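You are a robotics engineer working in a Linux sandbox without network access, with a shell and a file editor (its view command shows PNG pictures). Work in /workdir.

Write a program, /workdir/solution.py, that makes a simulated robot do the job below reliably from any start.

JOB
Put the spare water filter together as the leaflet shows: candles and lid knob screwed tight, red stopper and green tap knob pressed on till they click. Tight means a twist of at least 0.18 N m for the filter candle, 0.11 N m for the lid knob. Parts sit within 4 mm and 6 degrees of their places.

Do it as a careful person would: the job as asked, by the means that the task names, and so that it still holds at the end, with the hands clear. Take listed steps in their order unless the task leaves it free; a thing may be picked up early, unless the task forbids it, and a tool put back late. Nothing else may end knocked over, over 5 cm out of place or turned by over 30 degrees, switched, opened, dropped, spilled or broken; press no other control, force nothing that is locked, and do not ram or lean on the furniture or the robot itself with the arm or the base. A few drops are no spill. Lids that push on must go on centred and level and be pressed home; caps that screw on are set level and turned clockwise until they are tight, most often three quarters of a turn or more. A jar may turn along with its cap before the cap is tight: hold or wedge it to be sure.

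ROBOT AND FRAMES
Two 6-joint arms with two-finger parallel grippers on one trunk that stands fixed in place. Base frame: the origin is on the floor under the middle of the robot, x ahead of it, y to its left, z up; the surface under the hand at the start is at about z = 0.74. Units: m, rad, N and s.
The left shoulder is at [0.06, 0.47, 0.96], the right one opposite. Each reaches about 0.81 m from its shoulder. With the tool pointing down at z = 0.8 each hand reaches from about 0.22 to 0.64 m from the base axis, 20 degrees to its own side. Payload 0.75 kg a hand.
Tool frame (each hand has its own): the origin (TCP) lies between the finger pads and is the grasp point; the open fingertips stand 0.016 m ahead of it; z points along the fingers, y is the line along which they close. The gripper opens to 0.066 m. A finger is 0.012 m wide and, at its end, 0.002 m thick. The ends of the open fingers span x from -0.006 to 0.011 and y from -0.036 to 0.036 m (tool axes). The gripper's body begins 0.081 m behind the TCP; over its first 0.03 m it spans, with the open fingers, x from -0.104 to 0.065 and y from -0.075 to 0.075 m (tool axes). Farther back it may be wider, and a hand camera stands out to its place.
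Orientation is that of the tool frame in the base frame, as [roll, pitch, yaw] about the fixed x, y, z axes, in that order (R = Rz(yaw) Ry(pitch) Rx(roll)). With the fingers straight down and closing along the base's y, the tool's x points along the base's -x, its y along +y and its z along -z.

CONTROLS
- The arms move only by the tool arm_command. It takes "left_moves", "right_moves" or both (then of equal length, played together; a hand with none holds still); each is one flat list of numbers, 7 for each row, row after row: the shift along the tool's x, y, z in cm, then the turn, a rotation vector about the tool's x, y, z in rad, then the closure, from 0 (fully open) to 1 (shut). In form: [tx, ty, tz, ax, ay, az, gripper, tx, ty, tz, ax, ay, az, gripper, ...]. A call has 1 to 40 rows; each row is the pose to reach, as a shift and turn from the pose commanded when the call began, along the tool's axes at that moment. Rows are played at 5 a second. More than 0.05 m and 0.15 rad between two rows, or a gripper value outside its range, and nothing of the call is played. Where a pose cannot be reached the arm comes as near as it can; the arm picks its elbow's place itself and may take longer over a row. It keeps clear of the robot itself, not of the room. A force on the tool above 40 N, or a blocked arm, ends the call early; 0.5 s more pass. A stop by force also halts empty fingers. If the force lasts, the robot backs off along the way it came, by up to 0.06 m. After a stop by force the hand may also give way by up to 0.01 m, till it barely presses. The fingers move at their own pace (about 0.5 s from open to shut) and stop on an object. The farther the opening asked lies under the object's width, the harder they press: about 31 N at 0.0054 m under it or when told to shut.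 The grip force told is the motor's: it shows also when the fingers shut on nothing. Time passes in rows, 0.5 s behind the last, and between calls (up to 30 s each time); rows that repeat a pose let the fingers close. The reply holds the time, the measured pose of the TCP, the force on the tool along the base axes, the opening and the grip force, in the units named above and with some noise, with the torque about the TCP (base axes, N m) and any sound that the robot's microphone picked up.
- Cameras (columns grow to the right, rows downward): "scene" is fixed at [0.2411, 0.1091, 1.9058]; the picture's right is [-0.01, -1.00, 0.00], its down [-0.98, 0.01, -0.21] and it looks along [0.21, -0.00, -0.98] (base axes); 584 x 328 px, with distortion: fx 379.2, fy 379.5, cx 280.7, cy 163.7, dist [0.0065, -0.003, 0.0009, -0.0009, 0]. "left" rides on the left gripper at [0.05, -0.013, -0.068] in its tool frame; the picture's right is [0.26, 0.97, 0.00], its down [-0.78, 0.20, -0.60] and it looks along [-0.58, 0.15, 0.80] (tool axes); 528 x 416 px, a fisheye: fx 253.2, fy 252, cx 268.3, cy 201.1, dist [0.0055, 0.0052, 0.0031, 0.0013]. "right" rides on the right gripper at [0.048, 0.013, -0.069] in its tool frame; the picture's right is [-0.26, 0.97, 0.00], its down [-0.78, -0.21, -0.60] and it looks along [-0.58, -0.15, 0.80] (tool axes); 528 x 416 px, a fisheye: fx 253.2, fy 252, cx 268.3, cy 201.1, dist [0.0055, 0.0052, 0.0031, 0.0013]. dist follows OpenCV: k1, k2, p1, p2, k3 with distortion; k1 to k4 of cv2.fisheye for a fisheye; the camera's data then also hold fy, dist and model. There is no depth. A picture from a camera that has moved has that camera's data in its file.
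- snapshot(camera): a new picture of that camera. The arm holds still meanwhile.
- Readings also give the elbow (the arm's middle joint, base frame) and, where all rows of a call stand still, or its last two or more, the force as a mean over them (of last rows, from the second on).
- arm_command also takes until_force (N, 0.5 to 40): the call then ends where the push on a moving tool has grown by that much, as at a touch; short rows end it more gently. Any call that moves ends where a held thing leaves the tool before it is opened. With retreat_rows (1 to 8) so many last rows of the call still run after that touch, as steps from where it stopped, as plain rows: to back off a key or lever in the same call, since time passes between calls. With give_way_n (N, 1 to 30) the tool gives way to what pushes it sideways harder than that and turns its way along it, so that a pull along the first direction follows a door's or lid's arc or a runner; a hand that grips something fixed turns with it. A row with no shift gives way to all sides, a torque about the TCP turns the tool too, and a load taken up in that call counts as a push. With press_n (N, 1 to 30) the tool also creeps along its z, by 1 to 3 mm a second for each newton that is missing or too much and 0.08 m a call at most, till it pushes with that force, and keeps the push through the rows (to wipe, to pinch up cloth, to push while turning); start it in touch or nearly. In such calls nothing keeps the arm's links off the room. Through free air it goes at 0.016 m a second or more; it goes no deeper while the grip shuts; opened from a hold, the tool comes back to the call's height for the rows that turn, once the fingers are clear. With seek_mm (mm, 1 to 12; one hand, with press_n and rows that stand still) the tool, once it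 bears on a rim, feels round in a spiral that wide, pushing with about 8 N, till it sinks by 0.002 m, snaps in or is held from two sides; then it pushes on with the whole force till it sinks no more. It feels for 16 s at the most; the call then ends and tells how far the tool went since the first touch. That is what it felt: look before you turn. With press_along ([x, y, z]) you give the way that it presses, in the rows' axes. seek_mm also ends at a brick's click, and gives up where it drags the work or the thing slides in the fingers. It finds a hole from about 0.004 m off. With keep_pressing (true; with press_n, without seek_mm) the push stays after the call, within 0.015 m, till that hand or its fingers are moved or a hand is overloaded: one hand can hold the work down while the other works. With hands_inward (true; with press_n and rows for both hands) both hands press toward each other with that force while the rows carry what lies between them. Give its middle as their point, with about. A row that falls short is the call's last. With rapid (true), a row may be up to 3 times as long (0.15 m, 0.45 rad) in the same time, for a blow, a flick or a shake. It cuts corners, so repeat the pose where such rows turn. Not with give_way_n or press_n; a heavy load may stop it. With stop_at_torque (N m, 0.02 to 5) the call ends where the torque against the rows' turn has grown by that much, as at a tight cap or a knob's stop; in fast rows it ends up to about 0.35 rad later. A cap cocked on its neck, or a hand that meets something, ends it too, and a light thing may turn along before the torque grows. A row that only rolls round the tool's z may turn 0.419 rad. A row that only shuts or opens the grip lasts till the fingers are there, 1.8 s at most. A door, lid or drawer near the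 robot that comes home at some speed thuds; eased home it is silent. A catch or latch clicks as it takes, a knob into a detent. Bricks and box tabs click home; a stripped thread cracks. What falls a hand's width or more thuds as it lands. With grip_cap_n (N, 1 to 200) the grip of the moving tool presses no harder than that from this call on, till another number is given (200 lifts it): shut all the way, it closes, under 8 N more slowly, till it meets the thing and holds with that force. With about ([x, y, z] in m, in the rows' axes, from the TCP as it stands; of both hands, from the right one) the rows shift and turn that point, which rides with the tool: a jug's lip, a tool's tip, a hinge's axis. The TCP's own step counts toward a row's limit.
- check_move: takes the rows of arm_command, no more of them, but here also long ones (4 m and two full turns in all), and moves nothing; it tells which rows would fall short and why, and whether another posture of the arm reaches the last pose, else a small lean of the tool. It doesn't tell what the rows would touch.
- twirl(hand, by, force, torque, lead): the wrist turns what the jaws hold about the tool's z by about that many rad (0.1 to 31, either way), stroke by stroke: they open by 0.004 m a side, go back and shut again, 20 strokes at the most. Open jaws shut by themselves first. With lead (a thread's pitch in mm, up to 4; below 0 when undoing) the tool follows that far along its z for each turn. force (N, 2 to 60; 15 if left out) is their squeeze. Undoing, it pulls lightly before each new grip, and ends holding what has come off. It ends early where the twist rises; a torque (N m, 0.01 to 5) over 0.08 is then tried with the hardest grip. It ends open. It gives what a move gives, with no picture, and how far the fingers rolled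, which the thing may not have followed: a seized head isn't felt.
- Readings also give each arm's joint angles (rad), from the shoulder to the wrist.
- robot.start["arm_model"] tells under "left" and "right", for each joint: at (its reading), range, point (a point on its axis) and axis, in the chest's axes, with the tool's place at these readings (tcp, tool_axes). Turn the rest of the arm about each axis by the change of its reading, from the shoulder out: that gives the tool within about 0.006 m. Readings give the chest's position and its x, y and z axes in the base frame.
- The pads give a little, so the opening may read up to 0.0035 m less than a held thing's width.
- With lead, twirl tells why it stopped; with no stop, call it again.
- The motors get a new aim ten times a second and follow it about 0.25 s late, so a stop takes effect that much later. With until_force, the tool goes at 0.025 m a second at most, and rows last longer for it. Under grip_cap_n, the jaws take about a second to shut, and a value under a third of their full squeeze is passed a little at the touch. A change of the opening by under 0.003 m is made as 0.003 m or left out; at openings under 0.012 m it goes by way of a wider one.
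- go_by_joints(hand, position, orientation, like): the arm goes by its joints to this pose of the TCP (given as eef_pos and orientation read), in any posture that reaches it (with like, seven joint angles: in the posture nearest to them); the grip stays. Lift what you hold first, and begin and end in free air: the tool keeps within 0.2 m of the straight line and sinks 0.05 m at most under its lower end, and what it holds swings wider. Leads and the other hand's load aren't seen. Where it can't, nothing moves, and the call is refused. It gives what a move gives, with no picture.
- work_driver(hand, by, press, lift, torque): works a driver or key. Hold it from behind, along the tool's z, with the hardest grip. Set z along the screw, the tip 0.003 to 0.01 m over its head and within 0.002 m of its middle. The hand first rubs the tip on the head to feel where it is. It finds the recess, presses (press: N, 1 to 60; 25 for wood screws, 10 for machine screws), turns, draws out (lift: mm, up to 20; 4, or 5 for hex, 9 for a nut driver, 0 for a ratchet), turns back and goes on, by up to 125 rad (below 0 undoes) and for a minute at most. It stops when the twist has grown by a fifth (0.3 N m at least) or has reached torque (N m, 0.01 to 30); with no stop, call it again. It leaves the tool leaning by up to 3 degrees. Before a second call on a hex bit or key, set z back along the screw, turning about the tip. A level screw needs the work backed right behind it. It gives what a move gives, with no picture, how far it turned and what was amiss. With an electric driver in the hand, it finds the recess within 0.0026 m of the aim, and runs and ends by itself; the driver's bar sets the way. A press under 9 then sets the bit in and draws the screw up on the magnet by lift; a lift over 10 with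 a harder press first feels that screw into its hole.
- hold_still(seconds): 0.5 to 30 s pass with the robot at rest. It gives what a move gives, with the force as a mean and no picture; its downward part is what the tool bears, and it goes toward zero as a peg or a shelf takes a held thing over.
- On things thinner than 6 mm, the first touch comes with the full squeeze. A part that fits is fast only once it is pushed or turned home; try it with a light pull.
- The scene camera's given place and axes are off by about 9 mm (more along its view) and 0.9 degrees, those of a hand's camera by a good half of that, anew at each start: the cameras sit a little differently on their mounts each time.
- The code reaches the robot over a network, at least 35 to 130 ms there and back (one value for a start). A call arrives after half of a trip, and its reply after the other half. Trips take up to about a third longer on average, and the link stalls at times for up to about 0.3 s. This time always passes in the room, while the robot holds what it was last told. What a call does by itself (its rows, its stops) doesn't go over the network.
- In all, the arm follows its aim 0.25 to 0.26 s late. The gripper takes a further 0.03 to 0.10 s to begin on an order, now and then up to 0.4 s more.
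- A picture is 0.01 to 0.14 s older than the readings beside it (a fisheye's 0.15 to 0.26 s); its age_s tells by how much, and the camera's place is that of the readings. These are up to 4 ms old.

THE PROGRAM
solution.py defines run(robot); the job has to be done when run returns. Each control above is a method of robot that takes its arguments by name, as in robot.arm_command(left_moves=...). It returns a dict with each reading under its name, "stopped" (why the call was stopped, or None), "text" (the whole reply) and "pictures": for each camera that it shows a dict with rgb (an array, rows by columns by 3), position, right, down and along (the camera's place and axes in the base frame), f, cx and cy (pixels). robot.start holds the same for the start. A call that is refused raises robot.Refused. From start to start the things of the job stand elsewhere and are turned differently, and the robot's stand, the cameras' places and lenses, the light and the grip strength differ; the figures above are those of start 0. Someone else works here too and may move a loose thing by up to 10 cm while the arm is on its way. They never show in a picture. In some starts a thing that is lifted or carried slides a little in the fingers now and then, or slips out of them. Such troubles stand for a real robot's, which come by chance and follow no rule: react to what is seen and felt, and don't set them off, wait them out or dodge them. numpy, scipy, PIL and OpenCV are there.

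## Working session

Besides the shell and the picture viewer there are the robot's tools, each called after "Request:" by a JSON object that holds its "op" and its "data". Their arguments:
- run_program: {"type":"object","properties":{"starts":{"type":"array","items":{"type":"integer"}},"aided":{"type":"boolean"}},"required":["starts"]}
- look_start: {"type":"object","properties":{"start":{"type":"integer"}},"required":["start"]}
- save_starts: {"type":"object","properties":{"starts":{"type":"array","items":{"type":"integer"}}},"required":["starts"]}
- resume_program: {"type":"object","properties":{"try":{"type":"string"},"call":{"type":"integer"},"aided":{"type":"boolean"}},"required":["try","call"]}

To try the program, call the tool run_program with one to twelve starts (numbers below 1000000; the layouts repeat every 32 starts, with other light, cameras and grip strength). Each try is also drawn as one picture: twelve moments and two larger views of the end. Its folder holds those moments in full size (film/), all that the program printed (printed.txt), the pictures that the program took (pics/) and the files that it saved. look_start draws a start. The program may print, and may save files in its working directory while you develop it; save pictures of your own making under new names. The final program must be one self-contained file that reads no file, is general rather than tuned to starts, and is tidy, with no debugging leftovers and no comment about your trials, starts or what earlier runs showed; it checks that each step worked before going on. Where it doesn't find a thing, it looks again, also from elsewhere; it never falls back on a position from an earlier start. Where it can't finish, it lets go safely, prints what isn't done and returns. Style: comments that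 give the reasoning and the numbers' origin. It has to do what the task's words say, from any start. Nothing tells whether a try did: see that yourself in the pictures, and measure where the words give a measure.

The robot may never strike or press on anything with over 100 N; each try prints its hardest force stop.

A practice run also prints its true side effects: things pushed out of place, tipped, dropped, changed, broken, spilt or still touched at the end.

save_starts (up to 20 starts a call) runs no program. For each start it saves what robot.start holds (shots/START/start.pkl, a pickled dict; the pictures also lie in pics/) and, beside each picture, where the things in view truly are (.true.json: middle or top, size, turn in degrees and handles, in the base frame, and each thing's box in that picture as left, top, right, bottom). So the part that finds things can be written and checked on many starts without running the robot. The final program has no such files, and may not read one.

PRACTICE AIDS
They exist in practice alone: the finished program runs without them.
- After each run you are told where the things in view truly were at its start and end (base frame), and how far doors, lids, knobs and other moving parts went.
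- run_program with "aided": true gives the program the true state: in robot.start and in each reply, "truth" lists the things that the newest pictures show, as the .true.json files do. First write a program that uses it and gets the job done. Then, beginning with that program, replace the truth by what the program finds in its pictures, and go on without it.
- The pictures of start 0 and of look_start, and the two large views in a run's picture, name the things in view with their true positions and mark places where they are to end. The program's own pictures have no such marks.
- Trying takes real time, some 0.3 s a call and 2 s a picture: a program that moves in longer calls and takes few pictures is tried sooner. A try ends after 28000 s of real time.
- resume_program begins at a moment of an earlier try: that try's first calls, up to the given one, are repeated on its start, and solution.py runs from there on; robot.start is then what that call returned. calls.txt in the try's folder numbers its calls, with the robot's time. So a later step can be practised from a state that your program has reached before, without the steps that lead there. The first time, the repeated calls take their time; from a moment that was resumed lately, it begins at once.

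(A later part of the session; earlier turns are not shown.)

```bash
cd /workdir && cat src/f_hands.py
```

```text
# ----------------------------------------------------------------------------
# Looking, taking and setting down
# ----------------------------------------------------------------------------

# Tool places (x, y, z), yaws and leans from which the right hand's camera sees its half of the table from all sides; the
# left hand takes the mirror image. They differ in every joint, which is what shows the joints' offsets.
SURVEY = [(0.24, -0.50, 0.99, -0.2, 0.0), (0.46, -0.56, 0.96, 1.5, 0.0), (0.50, -0.38, 0.98, -0.5, -0.1),
          (0.42, -0.30, 0.96, 0.9, 0.45), (0.30, -0.28, 1.08, 0.5, -0.25), (0.20, -0.22, 0.98, 0.0, 0.1),
          (0.27, -0.06, 0.98, 1.0, 0.0), (0.43, -0.10, 0.98, -1.2, -0.1), (0.44, -0.13, 0.97, 2.5, -0.2)]
# Freedoms for adjust(): a thing that was seen before, one seen a moment ago, one that may sit askew on its seat, one
# that may have fallen against another, and one in the hand, which the pads centre and square up.
NEARBY = np.array([2 * MM, 2 * MM, 1.5 * MM, 0.01, 0.01, 0.05])
JUST_SEEN = np.array([0.7 * MM, 0.7 * MM, 0.7 * MM, 0.003, 0.003, 0.01])
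ASKEW = np.array([3 * MM, 3 * MM, 3 * MM, 0.04, 0.04, 0.1])
LEANING = np.array([6 * MM, 6 * MM, 6 * MM, 0.15, 0.15, 0.15])
IN_HAND = np.array([1.5 * MM, 0.7 * MM, 1 * MM, 0.007, 0.01, 0.01])
# Where a hole is felt for, from where it is seen. The holes leave about 1 mm of play all round.
PECKS = np.vstack([np.zeros(3), 1.6 * MM * circle(6), 3 * MM * circle(10)])
# The push while screwing (N). With a friction of 0.35 at the chamber's radius it keeps the chamber or the lid from
# turning along up to 0.4 N m, twice the twist asked for.
PUSH = 16


def upright(T):
    return shift(*T[:3, 3]) @ spin("z", np.arctan2(T[1, 0], T[0, 0]))


def lost(thing, message):
    """A mishap that puts in doubt where a thing is."""
    thing.astray = True
    return Mishap(message)


class Hands(Planner):
    def __init__(self, robot):
        self.link = Link(robot)
        super().__init__([Arm(self.link, side) for side in ("left", "right")])

    # Moving

    def travel(self, arm, T):
        """Take the tool to T, with the other arm out of the way."""
        for other in self.arms:
            if other is not arm:
                self.park(other)
        self.go(arm, T)
        arm.settle(T, 2 * MM)

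    def park(self, arm):
        if abs(arm.q - PARK).max() > 0.1:
            self.go(arm, arm.fk(PARK))

    def go(self, arm, T):
        for line, speed in zip(self.route(arm, T), (0.025, 0.04, 0.02)):
            stopped = len(line) and arm.follow(arm.lead(line), speed)
            if stopped:
                raise Mishap(f"the {arm.side} arm was stopped: {stopped}")

    def lower(self, arm, T, near=5 * MM, force=6):
        """Go down to T, or till something bears with that force. Returns how far above T the tool stays.

        Friction sets the robot's own gentle stops off in free air, so from `near` on the arm goes in steps of 1.3 mm,
        each of which adds 8 N at most."""
        point = np.zeros(3) if arm.held is None else arm.held.T[:3, 3]
        goal = apply(T, point)

        def height():
            return apply(arm.tool, point)[2] - goal[2]

        if height() > near + 2 * MM and arm.glide(shift(z=near) @ T, until_force=15):
            return height()
        free = arm.load
        for _ in range(int(height() / MM) + 6):
            before = height()
            if before < 0.6 * MM or arm.sink(point, goal, min(before, 1.3 * MM)):
                break
            if arm.load - free > force and before - height() < 0.6 * MM:
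                break
        return height()

    def above(self, arm, T, height):
        """T raised by that height, or by as much of it as the arm reaches."""
        raised = shift(z=np.linspace(height, 0, 6)) @ T
        return raised[np.argmax(np.isfinite(arm.strain(arm.ik(raised))))]

    # Looking

    def look(self, arm):
        arm.play(arm.aim[None])  # the picture is older than the readings, so the arm has to be at rest before it
        return View(arm, self.link.call("snapshot", camera=arm.side)["pictures"][arm.side])

    def views_of(self, place, count, distance=0.13, arms=None):
        """Up to so many views of a place. A big thing in the hand would fill the picture, so its arm takes none."""
        arms, views = [arm for arm in arms or self.arms if not (arm.held and arm.held.kind.big)], []
        for _ in range(count):
            arm, T = self.viewpoint(place, distance, arms, views)
            if arm:
                self.travel(arm, T)
                if not arm.held:
                    arm.grip(FULL_OPENING)
                views.append(self.look(arm))
        return views

    def look_round(self):
        places = [np.array([x, y, TABLE + 0.03]) for y in (0.45, 0.25, 0.08, -0.08, -0.25, -0.45) for x in (0.32, 0.56)]
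        return [view for place in places for view in self.views_of(place, 1, 0.18)]

    def survey(self):
        views = []
        for arm in self.arms:
            arm.follow([PARK])
        for arm in self.arms:
            for x, y, z, yaw, lean in SURVEY:
                arm.follow([arm.ik(shift(x, y * arm.sign, z) @ spin("z", yaw * arm.sign) @ spin("y", np.pi - lean))])
                views.append(self.look(arm))
            arm.follow([arm.ik(shift(0.35, -0.3 * arm.sign, 1.05) @ spin("y", np.pi)), PARK])
        self.world, missing, self.table = first_sight(views, self.arms)
        if missing:
            missing = share_out(self.look_round(), missing, self.world, self.table > 5 * MM)
        for kind in missing:
            if kind is not LEAFLET:
                raise Trouble(f"the {kind.name} is not to be found")

    def sighted(self, thing, views, freedom=NEARBY, span=10 * MM, least=SEEN):
        """Refit a thing near where it is believed to be; a lying candle or stopper is tried end for end too. If it does
        not show there, the belief is left as it was."""
        before, best = thing.T, (-1, thing.T)
        starts = [(before, 0)] + [(before, span)] * (span > 0)
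        if thing.arm is None and thing.lies and thing.kind.stud:
            starts.append((shift(*thing.middle) @ spin("z", np.pi) @ shift(*-thing.middle) @ before, span))
        for thing.T, reach in starts:
            match(views, thing, self.world, reach, span / 4 + MM)
            adjust(views, {thing: freedom}, self.world, (16, 10, 5, 3, 2)[thing.arm is None:])
            score = evidence(views, thing, self.world)
            if score > best[0] + 0.1:
                best = (score, thing.T)
        thing.score = best[0]
        thing.T = best[1] if thing.score > least else before
        return thing.score > least

    def refit(self, thing, views, freedom):
        """Let a thing's pose change by a wide freedom. Then shade can lead the fit astray, so the new pose is kept only
        if its outline lies clearly better on edges."""
        before, least = thing.T, support(views, thing, self.world) + 0.15
        self.sighted(thing, views, freedom, span=0, least=0.05)
        if support(views, thing, self.world) < max(least, 0.55):
            thing.T = before

    def confirm(self, thing, views, freedom=NEARBY, span=10 * MM):
        if not self.sighted(thing, views, freedom, span):
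            raise lost(thing, f"the {thing.name} is not where it was")

    def orient(self, thing):
        """See how the crock or the chamber is turned; the chamber's sockets show from well above it only."""
        views = self.views_of(apply(thing.T, [0, 0, 0.12 if thing.kind is CROCK else 0.01]), 2, 0.13 if thing.kind is CROCK else 0.2)
        self.confirm(thing, views, ON_TABLE, 0.03)
        find_turn(views, thing, self.world)

    def find_again(self, thing):
        """Look for a thing that is astray: with the things that it is stacked with, then on its own near its last place,
        and unless it is plain to see there, all over the table."""
        views = self.views_of(thing.middle + thing.kind.height / 2 * UP, 3, 0.17)
        if not self.find_stack(thing, views):
            score, found, views = self.find_alone(thing, views, norm(CELLS - thing.middle * [1, 1, 0] - TABLE * UP) < 0.2)
            if score < 0.4:
                score, found, views = max((score, found, views), self.find_alone(thing, self.look_round(), True),
                                          key=lambda result: result[0])
            if score < SEEN:
                raise Trouble(f"the {thing.name} is not to be found")
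            thing.put(found.T)
            thing.marks, thing.fitted = thing.kind.marks, False
            self.refit(thing, views, LEANING)
        thing.astray = False

    def find_stack(self, thing, views):
        """Things that sit on each other are moved together, so the stack is tried at all places within 11 cm, by a part
        that is sure to be in it. Returns whether the thing is still on it."""
        root, before = thing.root, thing.root.T
        part = thing.carrier if thing.carrier and not thing.fitted else thing
        apart = [other for other in self.world if other.root is not root]
        if len(apart) == len(self.world) - 1:
            return False
        if not self.sighted(part, views, least=0.4):
            twin = Thing(part.kind, part.T)
            match(views, twin, apart, 0.11, 5 * MM)
            root.T = twin.T @ inv(part.T) @ before
            if not self.sighted(part, views):
                root.T = before
                return False
        return part is thing or self.sighted(thing, views, ASKEW, thing.kind.radius / 3, least=0.3)

    def find_alone(self, thing, views, allowed):
        """The best sign of a thing on the allowed cells, checked from close by: its score, a twin there, and the views."""
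        others = [other for other in self.world if other is not thing]

        def best(cells):
            found = search(views, thing.kind, others, cells & (self.table > 5 * MM), fallen=True)
            return next((pair for pair in found if not any(overlap(pair[1], other) for other in others)), (0, None))

        score, twin = best(allowed)
        if score > SEEN:
            views = self.views_of(twin.middle + thing.kind.height / 2 * UP, 3, 0.15) or views
            score, twin = best(norm((CELLS - twin.middle)[..., :2]) < 0.06)
        return score, twin, views

    def take_stock(self):
        """Find all small loose things anew, in case one was taken for another or has been moved unseen."""
        loose = [thing for thing in self.standing() if not thing.kind.big and thing.carrier is None]
        world = [thing for thing in self.world if thing not in loose]
        if not share_out(self.look_round(), [thing.kind for thing in loose], world, self.table > 5 * MM):
            self.world = world

    # Taking and setting down

    def grasp(self, move):
        """Close the fingers on a thing, after a look at it from 5 cm over the grasp."""
        arm, thing, hold = move.arm, move.thing, move.hold
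        arm.grip(min(hold.opening, FULL_OPENING * (1 - arm.closure)))
        self.travel(arm, self.above(arm, move.tool, 0.05))
        arm.grip(hold.opening)
        expected, view = move.tool, self.look(arm)
        self.confirm(thing, [view])
        if thing.kind.bore and not thing.lies and on_its_head(view, thing):
            thing.T = thing.T @ shift(z=thing.kind.height) @ spin("x", np.pi)
            raise Mishap(f"the {thing.name} stands on its head")
        if norm(untwist(inv(expected) @ move.tool)[3:]) > 30 * DEG:
            raise Mishap(f"the {thing.name} lies the other way round")
        # The joints stick and slip, now and then by 5 mm at the tool; then the way down is made anew.
        for tolerance in (2.5 * MM, 3.5 * MM, np.inf):
            arm.settle(self.above(arm, move.tool, 0.02))
            if self.lower(arm, move.tool) > 3 * MM:
                raise lost(thing, f"the hand met something on its way to the {thing.name}")
            arm.relax()
            if norm((arm.tool - move.tool)[:3, 3] * [0.7, 0.7, 1]) < tolerance:
                break
        self.close_on(arm, thing, hold)

    def grasp_in_place(self, thing):
        """Grasp a thing that is not to be lifted, with the better arm. Returns the move."""
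        hold = HOLDS[thing.kind]
        fit = abs(LEANS) <= hold.lean + 1e-6
        move = cheapest(Move(thing, arm, hold, self.costs_at(arm, thing, hold, thing.T, hold.opening)[fit], None, hold.grasps[fit])
                        for arm in self.arms)
        if move is None:
            raise Trouble(f"no hand can get at the {thing.name}")
        self.grasp(move)
        return move

    def haul(self, move, thing, motions):
        """Slide a thing that is grasped by these motions, each counted from where it stood, and let go of it. A drag of
        10 N makes the waist trail by 3 cm, so each stage is aimed ahead by what the last one trailed."""
        arm, before = move.arm, thing.T
        start = move.thing.T @ inv(move.pinched)
        for stage, motion in enumerate(list(motions) + [motions[-1]] * 5):
            miss = untwist(inv(motion @ start) @ arm.tool)
            arrived = stage >= len(motions) and norm(miss[:2]) < 0.8 * MM and abs(miss[5]) < DEG
            if arrived or arm.follow([arm.ik(motion @ start) + arm.aim - arm.q], 0.01, free=False):
                break
        arm.relax()
        after = arm.tool @ inv(start) @ before
        thing.T = upright(shift(z=before[2, 3] - after[2, 3]) @ after)
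        self.back_off(arm)

    def close_on(self, arm, thing, hold):
        arm.grip(hold.squeeze)
        if not -6 * MM < arm.width - hold.width < 4 * MM:
            arm.grip(hold.opening)
            raise lost(thing, f"the fingers did not close on the {thing.name}")
        arm.grip_width = arm.width

    def take(self, move):
        """Grasp a thing, lift it and see how it lies in the hand."""
        arm, thing = move.arm, move.thing
        self.grasp(move)
        # What hangs to one side of the pads may pivot between them; what hangs straight below them keeps its tilt.
        thing.pivots = thing.lies or thing.kind.big
        thing.put(move.pinched, arm=arm)
        arm.held, thing.hold, thing.bound_for = thing, move.hold, move.target
        arm.glide(self.above(arm, arm.tool, 0.03), 0.01)
        view = self.look(arm)
        self.check_hold(arm)
        self.sighted(thing, [view], IN_HAND * ([1, 1, 1, 3, 5, 3] if thing.pivots else 1), span=0, least=0.05)

    def check_hold(self, arm):
        if arm.emptied:
            raise Mishap(f"the {arm.held.name} slipped out of the fingers")

    def look_for_slide(self, arm):
        """See whether the held thing has slid down between the pads, or pivoted."""
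        thing, view = arm.held, self.look(arm)
        self.check_hold(arm)
        self.refit(thing, [view], np.r_[0.7 * MM + 3.5 * MM * abs(arm.tool[2, :3]), 0.01, 0.15 if thing.pivots else 0.015, 0.02])
        return view

    def let_go(self, arm, seat):
        thing = arm.held
        arm.relax()
        thing.put(arm.tool @ thing.T)
        arm.held = None
        self.back_off(arm)
        # A seat centres the thing; on the table it stays where the hand left it.
        astray = np.zeros(2) if seat.carrier else (thing.middle - apply(seat.T, thing.kind.middle))[:2]
        thing.put(shift(*astray) @ seat.T, seat.carrier)

    def back_off(self, arm):
        """Open the fingers as far as leaves them the most room, and rise off what they held."""
        way = self.column(arm, arm.tool)[:2]
        openings = np.minimum(arm.width + np.arange(8, 25, 2) * MM, FULL_OPENING)
        room = [gaps(apply(arm.fk(way), finger_points(opening)), self.standing()).min()
                for opening in openings]
        arm.grip(openings[np.argmax(room)])
        arm.glide(arm.fk(way[-1]), 0.008)

    def hover(self, arm, seat, depth):
        """Carry the held thing to a place over a seat that takes it `depth` deep, and look at both from clear above the
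        carrier. Returns the seat as turned to suit the hand."""
        thing, carrier = arm.held, seat.carrier
        turned = self.seating_turn(arm, seat)
        if turned is None:
            raise Mishap(f"the {thing.name} lies awkwardly in the hand")
        height = max(depth, carrier.kind.height - seat.offset[2, 3] if carrier else 0) + 0.015
        self.travel(arm, self.above(arm, turned.T @ inv(thing.T), height))
        view = self.look_for_slide(arm)
        if carrier and not self.sighted(carrier, [view], JUST_SEEN, span=0, least=0.12) and carrier.in_sight > 50:
            raise lost(carrier, f"the {carrier.name} is not where it was")
        return turned

    def land(self, arm, T, depth):
        """Lower the held thing from clear above a rim that is `depth` high to the pose T. Returns how far it stays above T."""
        thing = arm.held
        tool = T @ inv(thing.T)
        arm.settle(shift(z=depth + 4 * MM) @ tool)
        arm.trim(thing.T[:3, 3], T[:3, 3])
        height = self.lower(arm, shift(z=-5 * MM) @ tool, depth + 9 * MM) - 5 * MM
        self.check_hold(arm)
        if height < -4.3 * MM:
            raise Mishap(f"nothing is under the {thing.name}")
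        if height > depth + 7 * MM:
            raise Mishap(f"something is under the {thing.name}")
        return height

    def feel_in(self, arm, seat, depth):
        """Lower the held thing into a seat whose rim would keep it `depth` too high. Where it lands on the rim, it is
        lifted and tried a little to the side; dragging it over the rim would turn it in the fingers.

        The camera tells the thing's height to about 2 mm. So a shallow drop may show only against a try that stayed
        higher, and then the lowest try is made again."""
        pecks, tries = list(PECKS), []
        while pecks and len(tries) < 20:
            offset = pecks.pop(0)
            height = self.land(arm, shift(*offset) @ seat.T, depth)
            tries.append((height, offset))
            lowest, best = min(tries, key=lambda pair: pair[0])
            inside = np.clip(max(pair[0] for pair in tries) - 2.2 * MM, depth - 3 * MM, depth - MM)
            if height < inside:
                return
            if lowest < inside and len(tries) % 2 == 0:
                pecks.insert(0, best)
            arm.relax()
            arm.glide(shift(z=6 * MM) @ arm.tool)
        raise Mishap(f"the {arm.held.name} does not go in")

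    def set_down(self, arm, place):
        thing = arm.held
        thing.rested.append(apply(place.T, thing.kind.middle))
        depth = thing.kind.stud if place.carrier else 0
        place = self.hover(arm, place, depth)
        if place.carrier:
            self.feel_in(arm, place, depth)
        elif self.lower(arm, shift(z=-3 * MM) @ place.T @ inv(thing.T), 8 * MM, 4) > 9 * MM:
            raise Mishap(f"something is under the {thing.name}")
        self.let_go(arm, place)

    def free_hands(self):
        """After a mishap: lift the hands off the work, look for what is astray, and put down what they still hold."""
        for arm in self.arms:
            if arm.held:
                arm.relax()
                arm.glide(self.above(arm, arm.tool, 0.025), 0.008)
                if arm.emptied:
                    self.write_off(arm)
            elif abs(arm.q - PARK).max() > 0.1:
                arm.relax()
                self.back_off(arm)
        for thing in self.standing():
            if thing.astray:
                self.find_again(thing)
        for arm in self.arms:
            if arm.held:
                self.look_for_slide(arm)
                self.set_down(arm, self.place_aside(arm))

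    def write_off(self, arm):
        """The held thing has slipped out. It is likeliest to be straight below: in its seat, if that is there."""
        thing, seat = arm.held, arm.held.bound_for
        last = arm.tool @ thing.T
        if seat and seat.carrier and norm((last - seat.T)[:2, 3]) < 0.02:
            thing.put(seat.T, seat.carrier)
        else:
            thing.put(shift(*floors(self.standing())[cell_of(last[:3, 3])]) @ thing.kind.rests[0])
        arm.held, thing.astray = None, True

    # Fastening

    def press(self, arm, most):
        """Press the held thing straight down, 2 N harder each time, till it snaps in."""
        start, lead, heard = arm.tool, arm.aim - arm.q, len(self.link.sounds)
        for force in np.arange(2, 1.5 * most, 2):
            sunk = start[2, 3] - arm.tool[2, 3]
            if "snap" in self.link.sounds[heard:] or arm.load > most or sunk > 6 * MM:
                break
            arm.nudge(arm.ik(shift(z=-sunk) @ start) + lead + arm.spring(force))
        if "snap" not in self.link.sounds[heard:]:
            arm.held.T = inv(arm.tool) @ start @ arm.held.T  # it has not given way, so the pads have slid along it
            raise Mishap(f"the {arm.held.name} did not click")

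    def turning(self, arm, centre, angles, push=PUSH):
        """Aims that turn the held part on by these angles, clockwise about the upright through centre, and push it down."""
        part = arm.tool @ arm.held.T
        lag = arm.sign * (arm.aim - arm.q)[5]
        parts = shift(*(centre - part[:3, 3])[:2]) @ upright(part) @ spin("z", -lag - np.asarray(angles))
        return arm.ik(parts @ inv(arm.held.T)) + arm.spring(push)

    def regrip(self, arm, centre, roll):
        """Wind the wrist to that roll. The fingers open by 3 mm a side only, since the chamber's rim is near."""
        thing = arm.held
        arm.relax()
        part = shift(*centre[:2], (arm.tool @ thing.T)[2, 3])
        arm.grip(thing.hold.width + 6 * MM)
        arm.follow([np.r_[arm.aim[:5], roll * arm.sign]])
        # The hand tends to rise as it lets go, which would add up from stroke to stroke.
        goal = (part @ thing.hold.grasps[0, 0])[:3, 3]
        for _ in range(3):
            if arm.tool[2, 3] > goal[2] + MM:
                arm.sink(np.zeros(3), goal, 1.3 * MM)
        arm.trim(np.zeros(3), goal)
        self.close_on(arm, thing, thing.hold)
        thing.T = inv(arm.tool) @ part

    def tighten(self, arm, centre, tight, most):
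        """Go on turning in steps, by `most` rad or till the twist, read at rest, passes `tight`. At the thread's end it
        rises by 1.2 N m a rad, so the steps shrink as it grows."""
        twist = 0
        while arm.sign * arm.q[5] < 2.85 and (most > 0 or twist > 0.1):
            step = np.clip((tight - twist) / 2, 0.03, 0.12)
            arm.nudge(self.turning(arm, centre, step), 5)
            twist, most = arm.twist, most - step
            if twist > tight:
                return True
        return False

    def screw(self, arm, turns, tight):
        """Turn the held part down its thread of so many turns till it takes the twist `tight`; thing.turned keeps count.

        The last of the way is made in steps. The robot's own stop on torque is only a guard: it tells no peak, and
        springs back so that the carrier turns."""
        thing, centre = arm.held, (arm.tool @ arm.held.T)[:3, 3]
        end = 2 * np.pi * turns
        while True:
            arm.nudge(self.turning(arm, centre, 0))
            places = [centre]
            while arm.sign * arm.q[5] < 2.3:
                roll = arm.sign * arm.q[5]
                # Well past the expected end, the thread has caught late or not at all, and steps would take too long.
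                run = min(1.55, 2.55 - roll, end - 0.5 - thing.turned if thing.turned < end + 1.5 else 1)
                stopped = run < 0.22 or arm.play(self.turning(arm, centre, np.arange(0.11, run, 0.11)), free=False,
                                                 stop_at_torque=0.16)
                done = (stopped or arm.twist > 0.12) and self.tighten(arm, centre, tight, 0.6)
                self.check_hold(arm)
                thing.turned += max(arm.sign * arm.q[5] - roll, 0.1)
                if done or thing.turned > end + 4 * np.pi:
                    return done
                places.append((arm.tool @ thing.T)[:3, 3])
            # The thread leads the hand round its true axis, so the part seems to circle about that.
            centre = np.mean(places[:4], 0)
            self.regrip(arm, centre, -2.6)

    def unscrew(self, arm, turns):
        """Turn the held part back till it is sure to be off its thread."""
        thing, centre = arm.held, (arm.tool @ arm.held.T)[:3, 3]
        for _ in range(int(min(thing.turned, 2 * np.pi * turns) + 2)):
            if arm.sign * arm.q[5] < -1.7:
                self.regrip(arm, centre, 2.6)
            arm.play(self.turning(arm, centre, np.linspace(-0.1, -1, 10), 4), free=False)
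        thing.turned = 0.0
```

```bash
cd /workdir && cat src/g_job.py; cat exp/devjob.py exp/slip.py lib.py
```

```text
# ----------------------------------------------------------------------------
# The job
# ----------------------------------------------------------------------------

class Job(Hands):
    site = None

    def one(self, kind):
        return self.things(kind)[0]

    def loose(self, kind):
        """The thing of this kind that is to be fitted next: the nearest to the right arm, as that clears the way."""
        return min((thing for thing in self.things(kind) if not thing.fitted),
                   key=lambda thing: norm(thing.middle - SHOULDER["right"]))

    def carry_out(self, move, seat=None):
        """Make a move; one that leads to `seat` ends with the thing in the hand. The seat's carrier is looked at first,
        and by the same arm, so that this arm's errors cancel."""
        target = move.target
        if target.carrier:
            self.confirm(target.carrier, self.views_of(target.T[:3, 3] + 0.015 * UP, 2, 0.13, [move.arm]))
        self.take(move)
        if target is not seat:
            self.set_down(move.arm, target)

    def bring(self, thing, seat, depth):
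        """Bring a thing over a seat that takes it `depth` deep. Returns the arm that holds it, and the seat as turned."""
        for _ in range(8):
            self.carry_out(self.next_move(thing, seat), seat)
            if thing.arm:
                return thing.arm, self.hover(thing.arm, seat, depth)
        raise Mishap(f"the {thing.name} cannot be brought to its place")

    def insert(self, thing, seat, depth):
        arm, seat = self.bring(thing, seat, depth)
        self.feel_in(arm, seat, depth)
        return arm, seat

    def misfit(self, thing, seat):
        """The pose of a thing in its seat's frame, from two looks at it and its carrier."""
        views = self.views_of(apply(thing.T, thing.kind.height * UP), 2)
        self.sighted(seat.carrier, views, JUST_SEEN, span=0)
        self.confirm(thing, views, ASKEW)
        return inv(seat.T) @ thing.T

    def lay_on(self, thing, seat, depth):
        """Fit a part that only rests on its carrier. Caught on the rim, one side of it would stay 8 mm high or more."""
        self.let_go(*self.insert(thing, seat, depth))
        error = self.misfit(thing, seat)
        off = apply(error, thing.kind.middle) - thing.kind.middle
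        if max(norm(off[:2]), off[2]) > 3.5 * MM or angle_between(error[:3, 2], UP) * thing.kind.reach > 3 * MM:
            raise Mishap(f"the {thing.name} sits askew")
        thing.fitted = True

    def snap_on(self, thing, seat, depth, most):
        arm, seat = self.insert(thing, seat, depth)
        self.press(arm, most)
        self.let_go(arm, seat)
        thing.fitted = thing.fast = True

    def screw_on(self, kind, seat, turns, tight):
        """Screw a part on, or go on with one that a mishap left on its thread: pulling that would lift its carrier."""
        thing = next((thing for thing in self.things(kind) if thing.fitted and not thing.fast), None) or self.loose(kind)
        if thing.fitted:
            arm = self.grasp_in_place(thing).arm
            thing.put(inv(arm.tool) @ thing.T, arm=arm)
            arm.held, thing.hold = thing, HOLDS[kind]
        else:
            # The thread's mouth centres a part from 2 mm off, but takes it too little deep to feel; the turns will tell.
            arm, seat = self.bring(thing, seat, 9 * MM)
            self.land(arm, seat.T, 9 * MM)
        thing.fitted = True
        try:
            # A part that is tight more than half a turn early is cocked, or the hand has met something.
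            thing.fast = self.screw(arm, turns, tight) and thing.turned > 2 * np.pi * (turns - 0.5)
            if not thing.fast:
                self.unscrew(arm, turns)
                thing.fitted = False
                raise Mishap(f"the {thing.name} did not run true on its thread")
        finally:
            if thing.fitted:
                self.let_go(arm, seat)

    # The steps

    def place_crock(self):
        """The crock stands too far out for a hand to point down over it, and is too heavy to lift: it is drawn nearer.
        While its rim is free, this also brings it back if somebody has moved it."""
        crock = self.one(CROCK)
        if crock.marks is CROCK.marks:
            self.orient(crock)
        if self.site is None:
            self.site = self.choose_site(crock)
        for _ in range(20):
            if norm((crock.T[:3, 3] - self.site)[:2]) < (0.025 if crock.fitted else 0.012):
                crock.fitted = True
                return
            hindrances = self.in_the_way(crock, self.site)
            if hindrances:
                thing, takers, allowed = hindrances[0]
                self.carry_out(self.next_move(thing, takers=takers, keep_clear=allowed))
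            else:
                self.drag(crock)
        raise Mishap("the crock does not come to the building site")

    def drag(self, crock):
        move, leg = self.drag_leg(crock, self.site)
        self.grasp(move)
        self.haul(move, crock, shift(*np.outer(leg, np.linspace(0, 1, int(norm(leg) / 0.04) + 2)[1:])))
        self.orient(crock)

    def fit_tap_knob(self):
        self.place_crock()
        # It clicks at about 16 N; from 22 N on, a push on the tap tips the crock.
        self.snap_on(self.loose(TAP_KNOB), Seat(self.one(CROCK), PEG), 7 * MM, most=20)

    def fit_cartridge(self):
        self.place_crock()
        self.lay_on(self.loose(CARTRIDGE), Seat(self.one(CROCK), shift(z=0.022)), 13 * MM)

    def fit_collar(self):
        self.place_crock()
        collar = self.loose(COLLAR)
        self.lay_on(collar, Seat(self.one(CROCK), shift(z=0.112)), 8 * MM)
        collar.offset = shift(*collar.offset[:3, 3])  # it is round, so it can hand the crock's turn on to the chamber

    def fit_chamber(self):
        chamber, collar = self.loose(CHAMBER), self.one(COLLAR)
        if chamber.marks is CHAMBER.marks:
            self.orient(chamber)
        self.lay_on(chamber, Seat(collar, shift(z=0.0097), keyed=True), 10 * MM)
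        # One socket is easily taken for the other if the chamber did not stand level, so its turn is found once more.
        chamber.fitted = False
        self.orient(chamber)
        if angle_between(chamber.T[:3, 0], collar.T[:3, 0]) > 20 * DEG:
            raise Mishap("the upper chamber faces the wrong way")
        chamber.fitted = True

    def off_centre(self, thing):
        """The chamber's or the lid's shift and turn in the crock's frame. All of the filter is fitted to the same
        pictures, so that the arm's errors cancel; those at the tap tell the crock's turn."""
        crock = self.one(CROCK)
        views = self.views_of(apply(crock.T, PEG[:3, 3]), 2)
        self.confirm(crock, views)
        views += self.views_of(apply(thing.T, 0.05 * UP), 2, 0.16)
        self.confirm(thing, views, NEARBY * [1, 1, 1, 1, 1, 3])
        stack = [part for kind in (CROCK, COLLAR, CHAMBER, LID) for part in self.things(kind) if part.fitted]
        adjust(views, dict.fromkeys(stack, NEARBY * [1, 1, 1, 0.1, 0.1, 1]), self.world, (3, 2, 2))
        return untwist(inv(crock.T) @ thing.T) * [1, 1, 0, 0, 0, thing.kind is CHAMBER]

    def square_up(self, kind, handle, slack):
        """The chamber has 3 mm of play on the collar and turns freely, and screwing shifts it. Slide it, or the lid and
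        it along with that, to within `slack` of the crock's axis and 3 degrees of the tap's line."""
        crock, thing = self.one(CROCK), self.one(kind)
        for attempt in range(5):
            error = self.off_centre(thing)
            # A haul is good to 1 mm only, so with each try a little more is put up with.
            if norm(error[:2]) < slack + 0.3 * MM * attempt and abs(error[5]) < (3 + 0.4 * attempt) * DEG:
                return
            move = self.grasp_in_place(self.one(handle))
            axis, back = shift(*thing.T[:3, 3]), -crock.T[:3, :3] @ error[:3]
            shares = np.linspace(0, 1, int(abs(error[5]) / 0.1) + 2)[1:]
            self.haul(move, thing, shift(*np.outer(back, shares)) @ axis @ spin("z", -error[5] * shares) @ inv(axis))
        raise Mishap(f"the {thing.name} does not come into line with the crock")

    def fit_stopper(self):
        # It clicks at about 21 N.
        self.snap_on(self.loose(STOPPER), Seat(self.one(CHAMBER), STOPPER_HOLE @ shift(z=0.0038)), 6 * MM, most=28)

    def fit_seal(self, socket):
        seal = self.loose(SEAL)
        arm, seat = self.insert(seal, Seat(self.one(CHAMBER), socket @ shift(z=0.003)), 7.5 * MM)
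        self.let_go(arm, seat)
        views = self.views_of(seal.middle, 2)
        self.sighted(seat.carrier, views, JUST_SEEN, span=0)
        # Black shows badly in the chamber's shade, so the edges decide; a bare socket's rim gives a third of them.
        self.sighted(seal, views, JUST_SEEN, span=0, least=-1)
        if support(views, seal, self.world) < 0.55:
            raise lost(seal, "the seal does not lie round its socket")
        seal.fitted = True

    def fit_candle(self, socket):
        # The twist reads up to 0.1 N m high, so both screws are made that much tighter than asked.
        self.screw_on(CANDLE, Seat(self.one(CHAMBER), socket @ shift(z=0.004)), turns=3, tight=0.3)

    def fit_lid(self):
        self.lay_on(self.loose(LID), Seat(self.one(CHAMBER), shift(z=0.087)), 8 * MM)

    def fit_lid_knob(self):
        self.screw_on(LID_KNOB, Seat(self.one(LID), shift(z=0.034)), turns=4, tight=0.22)

    def steps(self):
        """The leaflet's steps, in its order."""
        return [("find the parts", self.survey), ("place the crock", self.place_crock),
                ("press the tap knob on", self.fit_tap_knob), ("put the cartridge in", self.fit_cartridge),
                ("put the collar on", self.fit_collar), ("put the upper chamber on", self.fit_chamber),
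                ("line the upper chamber up", lambda: self.square_up(CHAMBER, CHAMBER, 4 * MM)),
                ("press the stopper in", self.fit_stopper),
                ("put the first seal on", lambda: self.fit_seal(SOCKETS[0])),
                ("put the second seal on", lambda: self.fit_seal(SOCKETS[1])),
                ("screw the first candle in", lambda: self.fit_candle(SOCKETS[0])),
                ("screw the second candle in", lambda: self.fit_candle(SOCKETS[1])),
                ("line the upper chamber up again", lambda: self.square_up(CHAMBER, CHAMBER, 1.8 * MM)),
                ("put the lid on", self.fit_lid), ("screw the lid knob on", self.fit_lid_knob),
                ("centre the lid", lambda: self.square_up(LID, LID_KNOB, 2.4 * MM)),
                ("take the hands away", lambda: [self.park(arm) for arm in self.arms])]

    def persist(self, step):
        """Do a step; after a mishap, free the hands and begin it anew."""
        for attempt in range(8):
            try:
                if attempt:
                    self.free_hands()
                if attempt == 3:
                    self.take_stock()
                return step()
            except Mishap as mishap:
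                print(f"{mishap}; trying again")
        raise Trouble("it went wrong too often")

    def give_up(self):
        """Put down what the hands hold and take them away. What finds no proper place is set down right where it is."""
        try:
            self.free_hands()
        except (Mishap, Trouble):
            for arm in self.arms:
                if arm.held:
                    drop = apply(arm.tool @ arm.held.T, arm.held.kind.skin)[:, 2].min() - TABLE
                    arm.glide(shift(z=-drop) @ arm.tool, until_force=12)
                    self.let_go(arm, Seat(None, arm.tool @ arm.held.T))
        for arm in self.arms:
            self.park(arm)


def run(robot):
    job = Job(robot)
    steps = job.steps()
    try:
        while steps:
            job.persist(steps[0][1])
            steps.pop(0)
        print("The filter is put together.")
    except Exception as trouble:  # whatever it is, the hands must not stay on the work
        print(f"Giving up: {trouble}. Not done: {'; '.join(name for name, _ in steps)}.")
        try:
            job.give_up()
        except Exception as more:
            print(f"The hands could not be taken away: {more}.")


# ---- dev wrapper: logging and checkpoints
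import os, time, traceback
KINDS = {k.name: k for k in (CROCK, CHAMBER, LID, COLLAR, CARTRIDGE, SEAL, TAP_KNOB, LID_KNOB, STOPPER, CANDLE, HOLDER, LEAFLET)}
ALL_HOLDS = [h for k in HOLDS for h in [HOLDS[k]] + PINCHES.get(k, [])]
def state_of(job):
    W = job.world
    return dict(arms=[{k: v for k, v in a.__dict__.items() if k not in ('link', 'held')} for a in job.arms], calls=CALLS[0],
                things=[(t.name, {k: v for k, v in t.__dict__.items() if k not in ('kind', 'arm', 'marks', 'carrier', 'hold')}, t.arm and t.arm.side, len(t.marks) > len(t.kind.marks),
                         t.carrier and W.index(t.carrier), t.hold and ALL_HOLDS.index(t.hold)) for t in W],
                rest={k: v for k, v in job.__dict__.items() if k in ('table', 'site')})
def restore(job, s):
    for a, d in zip(job.arms, s['arms']): a.__dict__.update(d); a.held = None; a.aim = a.aim - a.__dict__.pop('sag', 0)
    job.world = []; job.__dict__.update(s['rest'])
    for n, d, side, keyed, carrier, hold in s['things']:
        t = Thing(KINDS[n], np.eye(4)); t.__dict__.update(d); job.world.append(t); t.hold = None if hold is None else ALL_HOLDS[hold]
        if keyed: t.marks = t.kind.marks + t.kind.keys
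        if side: t.arm = [a for a in job.arms if a.side == side][0]; t.arm.held = t
    for t, e in zip(job.world, s['things']): t.carrier = None if e[4] is None else job.world[e[4]]
# ---- end of shared part
LOG = open('log.txt', 'w'); CALLS = [0]; T0 = time.time(); SPENT = [0.0]
def log(*a): print(f'[{CALLS[0]}]', *a, file=LOG, flush=True)
def print_(*a): log('MISHAP', *a)
_print = print
def print(*a, **k): (_print if k else print_)(*a, **k)
_call = Link.call; LAST = {}
def call(self, control, **k):
    if time.time() - T0 > LIMIT[0]: raise RuntimeError('dev time limit')
    t = time.time(); r = _call(self, control, **k); CALLS[0] += 1; SPENT[0] += time.time() - t
    if r.get('stopped') or control == 'arm_command' and re.sub('stops so far[^|]*', '', extra(r)): log('   >>', control, {a: b for a, b in k.items() if 'moves' not in a}, re.sub('; the commanded pose.*|the force on the tool changed by as much as was asked', '', extra(r)))
    if 'truth' in r:
        now = {}
        for e in r['truth']: now.setdefault(e['name'], []).append(np.array(e['centre']))
        hands = np.array([r.get(s + '_eef_pos', self.reply[s + '_eef_pos']) for s in ('left', 'right')])
        for n, ps in now.items():
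            if n in LAST and len(LAST[n]) == len(ps):
                for p in ps:
                    o = min(LAST[n], key=lambda o: norm(o - p))
                    if norm(o - p) > 0.008 and norm(hands - p).min() > 0.13 and LAST.get('#' + n) == CALLS[0] - 1: log('   MOVED', n, o, p, 'hands', norm(hands - p).round(2))
            LAST[n] = ps; LAST['#' + n] = CALLS[0]
    job = JOB[0]
    for arm in job.arms if job and 'truth' in r and 'left_eef_pos' in r else ():
        t = arm.held; ts = truth_of(t.kind, r['truth']) if t else []
        if ts:
            e = min(ts, key=lambda e: norm(arm.tool[:3, 3] - e['centre'])); p = apply(inv(arm.tool), e['centre'] + GAUGE); o = HELD.get(arm.side)
            if False and o and o[0] is t and norm(o[1] - p) > 3 * MM and arm.closure > 1 - t.hold.width / FULL_OPENING and 'stop_at_torque' not in k: log('   SLID', t.name, ((p - o[1]) / MM).round(1), 'tilt', o[2], e['tilt'], f'w {arm.width / MM:.1f} z {arm.tool[2, 3]:.3f} F {arm.load:.0f}', control, len(k.get(arm.side + '_moves', [])) // 7)
            HELD[arm.side] = (t, p, e['tilt'])
        elif not t: HELD[arm.side] = None
    return r
LIMIT = [5400]; JOB = [None]; HELD = {}; GAUGE = np.zeros(3)
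Link.call = call
def gauge(job):
    tt = job.link.reply.get('truth', [])
    d = [t.middle - min((e['centre'] for e in truth_of(t.kind, tt)), key=lambda c: norm(t.middle - c)) for t in job.world if t.kind not in (CROCK, LEAFLET) and truth_of(t.kind, tt)]
    if d and not GAUGE.any(): GAUGE[:2] = np.median(d, 0)[:2]; log('GAUGE', GAUGE)
def checkpoint(job, name):
    gauge(job)
    pickle.dump(state_of(job), open(f'ck_{name}.pkl', 'wb')); log('CHECKPOINT', name, f't={job.link.reply["time"]:.0f} real={time.time() - T0:.0f} in calls={SPENT[0]:.0f} cpu={time.process_time():.0f} mem={__import__("resource").getrusage(0).ru_maxrss // 1024}')
def resume(job, path):
    s = pickle.load(open('/workdir/runs/' + path, 'rb')); restore(job, s); CALLS[0] = s['calls']
def where(job, thing):
    T = thing.T if thing.arm is None else thing.arm.tool @ thing.T
    T = shift(*-GAUGE) @ T
    return miss(thing, job.link.reply['truth'], T) if 'truth' in job.link.reply else thing.name
_look = Hands.look
def look(self, arm):
    v = _look(self, arm)
    pickle.dump((arm.side, v.lens, arm.width, state_of(self), self.link.reply.get('truth')), open(f'view_{CALLS[0]:04d}.pkl', 'wb')); v.n = CALLS[0]
    return v
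Hands.look = look
_sighted = Hands.sighted
def sighted(self, thing, views, *a, **k):
    before = thing.T; r = _sighted(self, thing, views, *a, **k); d = inv(before) @ thing.T
    log(f'  saw {"held " if thing.arm else ""}{where(self, thing)} score {thing.score:.2f} n {thing.in_sight:.0f} moved {norm(thing.middle - apply(before, thing.kind.middle)) / MM:.1f}/{norm(untwist(d)[3:]) / DEG:.1f}')
    return r
Hands.sighted = sighted
def traced(name, show=lambda self, r, *a, **k: ''):
    f = getattr(Job, name)
    def g(self, *a, **k):
        r = f(self, *a, **k); log(f' {name} {show(self, r, *a, **k)}'); return r
    setattr(Job, name, g)
def rel(job, thing, carrier):
    """true place of thing's middle in the carrier's true frame, mm"""
    if 'truth' not in job.link.reply: return ''
    tt = job.link.reply['truth']; T = thing.T if thing.arm is None else thing.arm.tool @ thing.T; m = apply(T, thing.kind.middle)
    a = truth_of(thing.kind, tt); c = truth_of(carrier.kind, tt)
    if not a or not c: return 'no truth'
    a = min(a, key=lambda t: norm(m - t['centre'])); C = from_truth(c[0]).T
    return f"{thing.name} in {carrier.name}: {' '.join('%.1f' % v for v in apply(inv(C), a['centre']) / MM)} tilt {a['tilt']} yaw {a['yaw']:.0f}/{c[0]['yaw']:.0f}"
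def stack(job):
    tt = job.link.reply.get('truth', []); c = truth_of(CROCK, tt)
    if not c: return 'no crock in truth'
    C = from_truth(c[0]).T; C[2, 3] = TABLE
    return f"STACK {(C[:2, 3] / MM).round(0)} {c[0]['yaw']} t{c[0]['tilt']} " + ' '.join(f"| {t['name'].split()[-1]} {' '.join('%.0f' % v for v in apply(inv(C), t['centre']) / MM)}" + (f" y{wrap((t['yaw'] - c[0]['yaw']) * DEG) / DEG:.0f}" if 'chamber' in t['name'] else '') + (f" t{t['tilt']}" if t['tilt'] else '')
        for t in tt if t['name'] in NAMES and t is not c[0] and norm((t['centre'] - C[:3, 3])[:2]) < 0.125 and t['centre'][2] > 0.775)
traced('next_move', lambda s, m, *a, **k: f'{m.thing.name} {m.arm.side} {"" if m.hold is HOLDS[m.thing.kind] else "pinch "}lean {lean_of(m.tool) / DEG:.0f} cost {m.cost:.1f} from {m.thing.middle[:2].round(3)} -> {m.target.carrier and m.target.carrier.name} {m.target.T[:3, 3].round(3)}')
traced('grasp', lambda s, r, m: f'{m.thing.name} width {m.arm.width / MM:.1f} tool miss {((m.arm.tool[:3, 3] - m.tool[:3, 3]) / MM).round(1)}')
SEAT = [None]
_hover = Job.hover
def hover(self, arm, seat, depth):
    SEAT[0] = seat; return _hover(self, arm, seat, depth)
Job.hover = hover
traced('lower', lambda s, r, arm, *a, **k: f'{r / MM:.1f} F {arm.load:.0f}' + (f' held {where(s, arm.held)} | {rel(s, arm.held, SEAT[0].carrier) if SEAT[0] and SEAT[0].carrier else ""}' if arm.held else ''))
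_close_on = Job.close_on
def close_on(self, arm, thing, hold):
    a = arm.tool[:3, 3]
    try: _close_on(self, arm, thing, hold)
    finally: log(f' close {thing.name} w {arm.width / MM:.1f} relax moved {((a - RELAX[0]) / MM).round(1)} close moved {((arm.tool[:3, 3] - a) / MM).round(1)} F {arm.load:.0f}')
Job.close_on = close_on
_relax = Arm.relax; RELAX = [0]
def relax(self): RELAX[0] = self.tool[:3, 3]; _relax(self)
Arm.relax = relax
_slide = Job.look_for_slide
def slide(self, arm):
    b = arm.held.T; v = _slide(self, arm)
    if abs(b - arm.held.T).max() > 1e-6: log('  slide accepted', where(self, arm.held))
    return v
Job.look_for_slide = slide
_let_go = Job.let_go
def let_go(self, arm, seat):
    t = arm.held; _let_go(self, arm, seat); log(' let_go', where(self, t), rel(self, t, seat.carrier) if seat.carrier else '')
Job.let_go = let_go
traced('press', lambda s, r, arm, most: f'F {arm.load:.0f}')
traced('drag_leg', lambda s, r, *a: f'{r[0].arm.side} {r[1]}')
traced('misfit', lambda s, e, t, seat: f'{t.name} {(e[:3, 3] / MM).round(1)} tilt {angle_between(e[:3, 2], UP) / DEG:.1f} yaw {np.arctan2(e[1, 0], e[0, 0]) / DEG:.1f} | {rel(s, t, seat.carrier)}')
traced('find_again', lambda s, r, t: where(s, t))
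traced('screw', lambda s, r, arm, *a: f'{r} turned {arm.held.turned:.1f} twist {arm.twist:.3f}')
traced('haul', lambda s, r, arm, t, m: where(s, t))
traced('off_centre', lambda s, r, t: f'{t.name} {(r[:2] / MM).round(1)} {r[5] / DEG:.1f} | {rel(s, t, s.one(CROCK))}')
_turning = Job.turning
def turning(self, arm, centre, angles, *a, **k):
    part = arm.tool @ arm.held.T
    log(f'    turn q5 {arm.q[5]:.2f} twist {arm.twist:.3f} F {np.round(arm.reading("wrist_force")).astype(int)} off {((part[:3, 3] - centre) / MM).round(1)} w {arm.width / MM:.1f} | {rel(self, arm.held, SEAT[0].carrier)}')
    return _turning(self, arm, centre, angles, *a, **k)
Job.turning = turning
def begin(robot):
    """A job, resumed from the checkpoint of /workdir/exp/resume.txt (lines: run/ck) whose time fits, else fresh."""
    job = JOB[0] = Job(robot); job.stage = 0
    if robot.start['time'] > 1:
        S = [(p, pickle.load(open('/workdir/runs/' + p, 'rb'))) for p in open('/workdir/exp/resume.txt').read().split()]
        p = min(S, key=lambda e: sum(abs(d['aim'] - a.q).sum() for d, a in zip(e[1]['arms'], job.arms)))[0]
        resume(job, p); log('resumed', p); job.stage = int(p.split('ck_')[1][:-4]) + 1
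    return job
def whole(robot, last=99):
    job = begin(robot)
    try:
        for k, (name, step) in list(enumerate(job.steps()))[job.stage:last + 1]:
            log('STEP', name); job.persist(step); log(stack(job)); checkpoint(job, k)
        log('DONE')
    except Exception: log('FAILED', traceback.format_exc())
    return job
def run(robot):
    rng = np.random.default_rng(int(abs(robot.start['left_eef_pos'][0]) * 1e4) + 7)
    target = [[CARTRIDGE, CARTRIDGE, CARTRIDGE, STOPPER, SEAL, TAP_KNOB, COLLAR, CHAMBER, LID_KNOB, None, None, None, None][rng.integers(13)]]
    log('DEVSLIP plan', target[0] and target[0].name); _go = Hands.go
    def go(self, arm, T):
        if arm.held and arm.held.kind is target[0] and norm((T - arm.tool)[:2, 3]) > 0.12:
            target[0] = None; up, ac, dn = self.route(arm, T)
            if len(up): arm.follow(arm.lead(up), 0.025)
            arm.follow([arm.q + (ac[0] - arm.q) * rng.uniform(0.05, 0.5)])
            h = arm.held.hold; arm.grip(h.opening); self.link.call('hold_still', seconds=1); arm.grip(h.squeeze)
            log('DEVSLIP', arm.held.name, arm.tool[:3, 3]); raise Mishap('dev slip')
        _go(self, arm, T)
    Hands.go = go
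    whole(robot)
import glob
exec(''.join(open(f).read() for f in sorted(glob.glob('/workdir/src/*.py'))+['/workdir/exp/dev.py']))
import os
def load_view(run, n):
    """(view, job-like world, truth) of a dev picture"""
    side, lens, width, s, truth = pickle.load(open(f'/workdir/runs/{run}/view_{n:04d}.pkl', 'rb'))
    class Rb: pass
    rb = Rb(); rb.start = dict(pickle.load(open('/workdir/shots/0/start.pkl', 'rb'))); rb.start[side + '_grip_width'] = width
    job = Job(rb); restore(job, s); arm = [a for a in job.arms if a.side == side][0]
    return View(arm, lens), job, truth
_d = open('/workdir/exp/devjob.py').read()
KINDS = {k.name: k for k in (CROCK, CHAMBER, LID, COLLAR, CARTRIDGE, SEAL, TAP_KNOB, LID_KNOB, STOPPER, CANDLE, HOLDER, LEAFLET)}
exec(_d[_d.index('ALL_HOLDS ='):_d.index('# ---- end of shared')])
def load_ck(path):
    class Rb: pass
    rb = Rb(); rb.start = dict(pickle.load(open('/workdir/shots/0/start.pkl', 'rb'))); job = Job(rb); restore(job, pickle.load(open('/workdir/runs/' + path, 'rb')))
    return job
def survey_of(run):
    fs = sorted(glob.glob(f'/workdir/runs/{run}/view_*.pkl'))[:18]
    class Rb: pass
    rb = Rb(); rb.start = dict(pickle.load(open('/workdir/shots/0/start.pkl', 'rb'))); job = Job(rb); views = []; truth = {}
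    for f in fs:
        side, lens, width, s, tt = pickle.load(open(f, 'rb'))
        views.append(View([a for a in job.arms if a.side == side][0], lens))
    from truth import truth as T_
    return job, views, T_(int(run.split('start')[1]) % 32)
```

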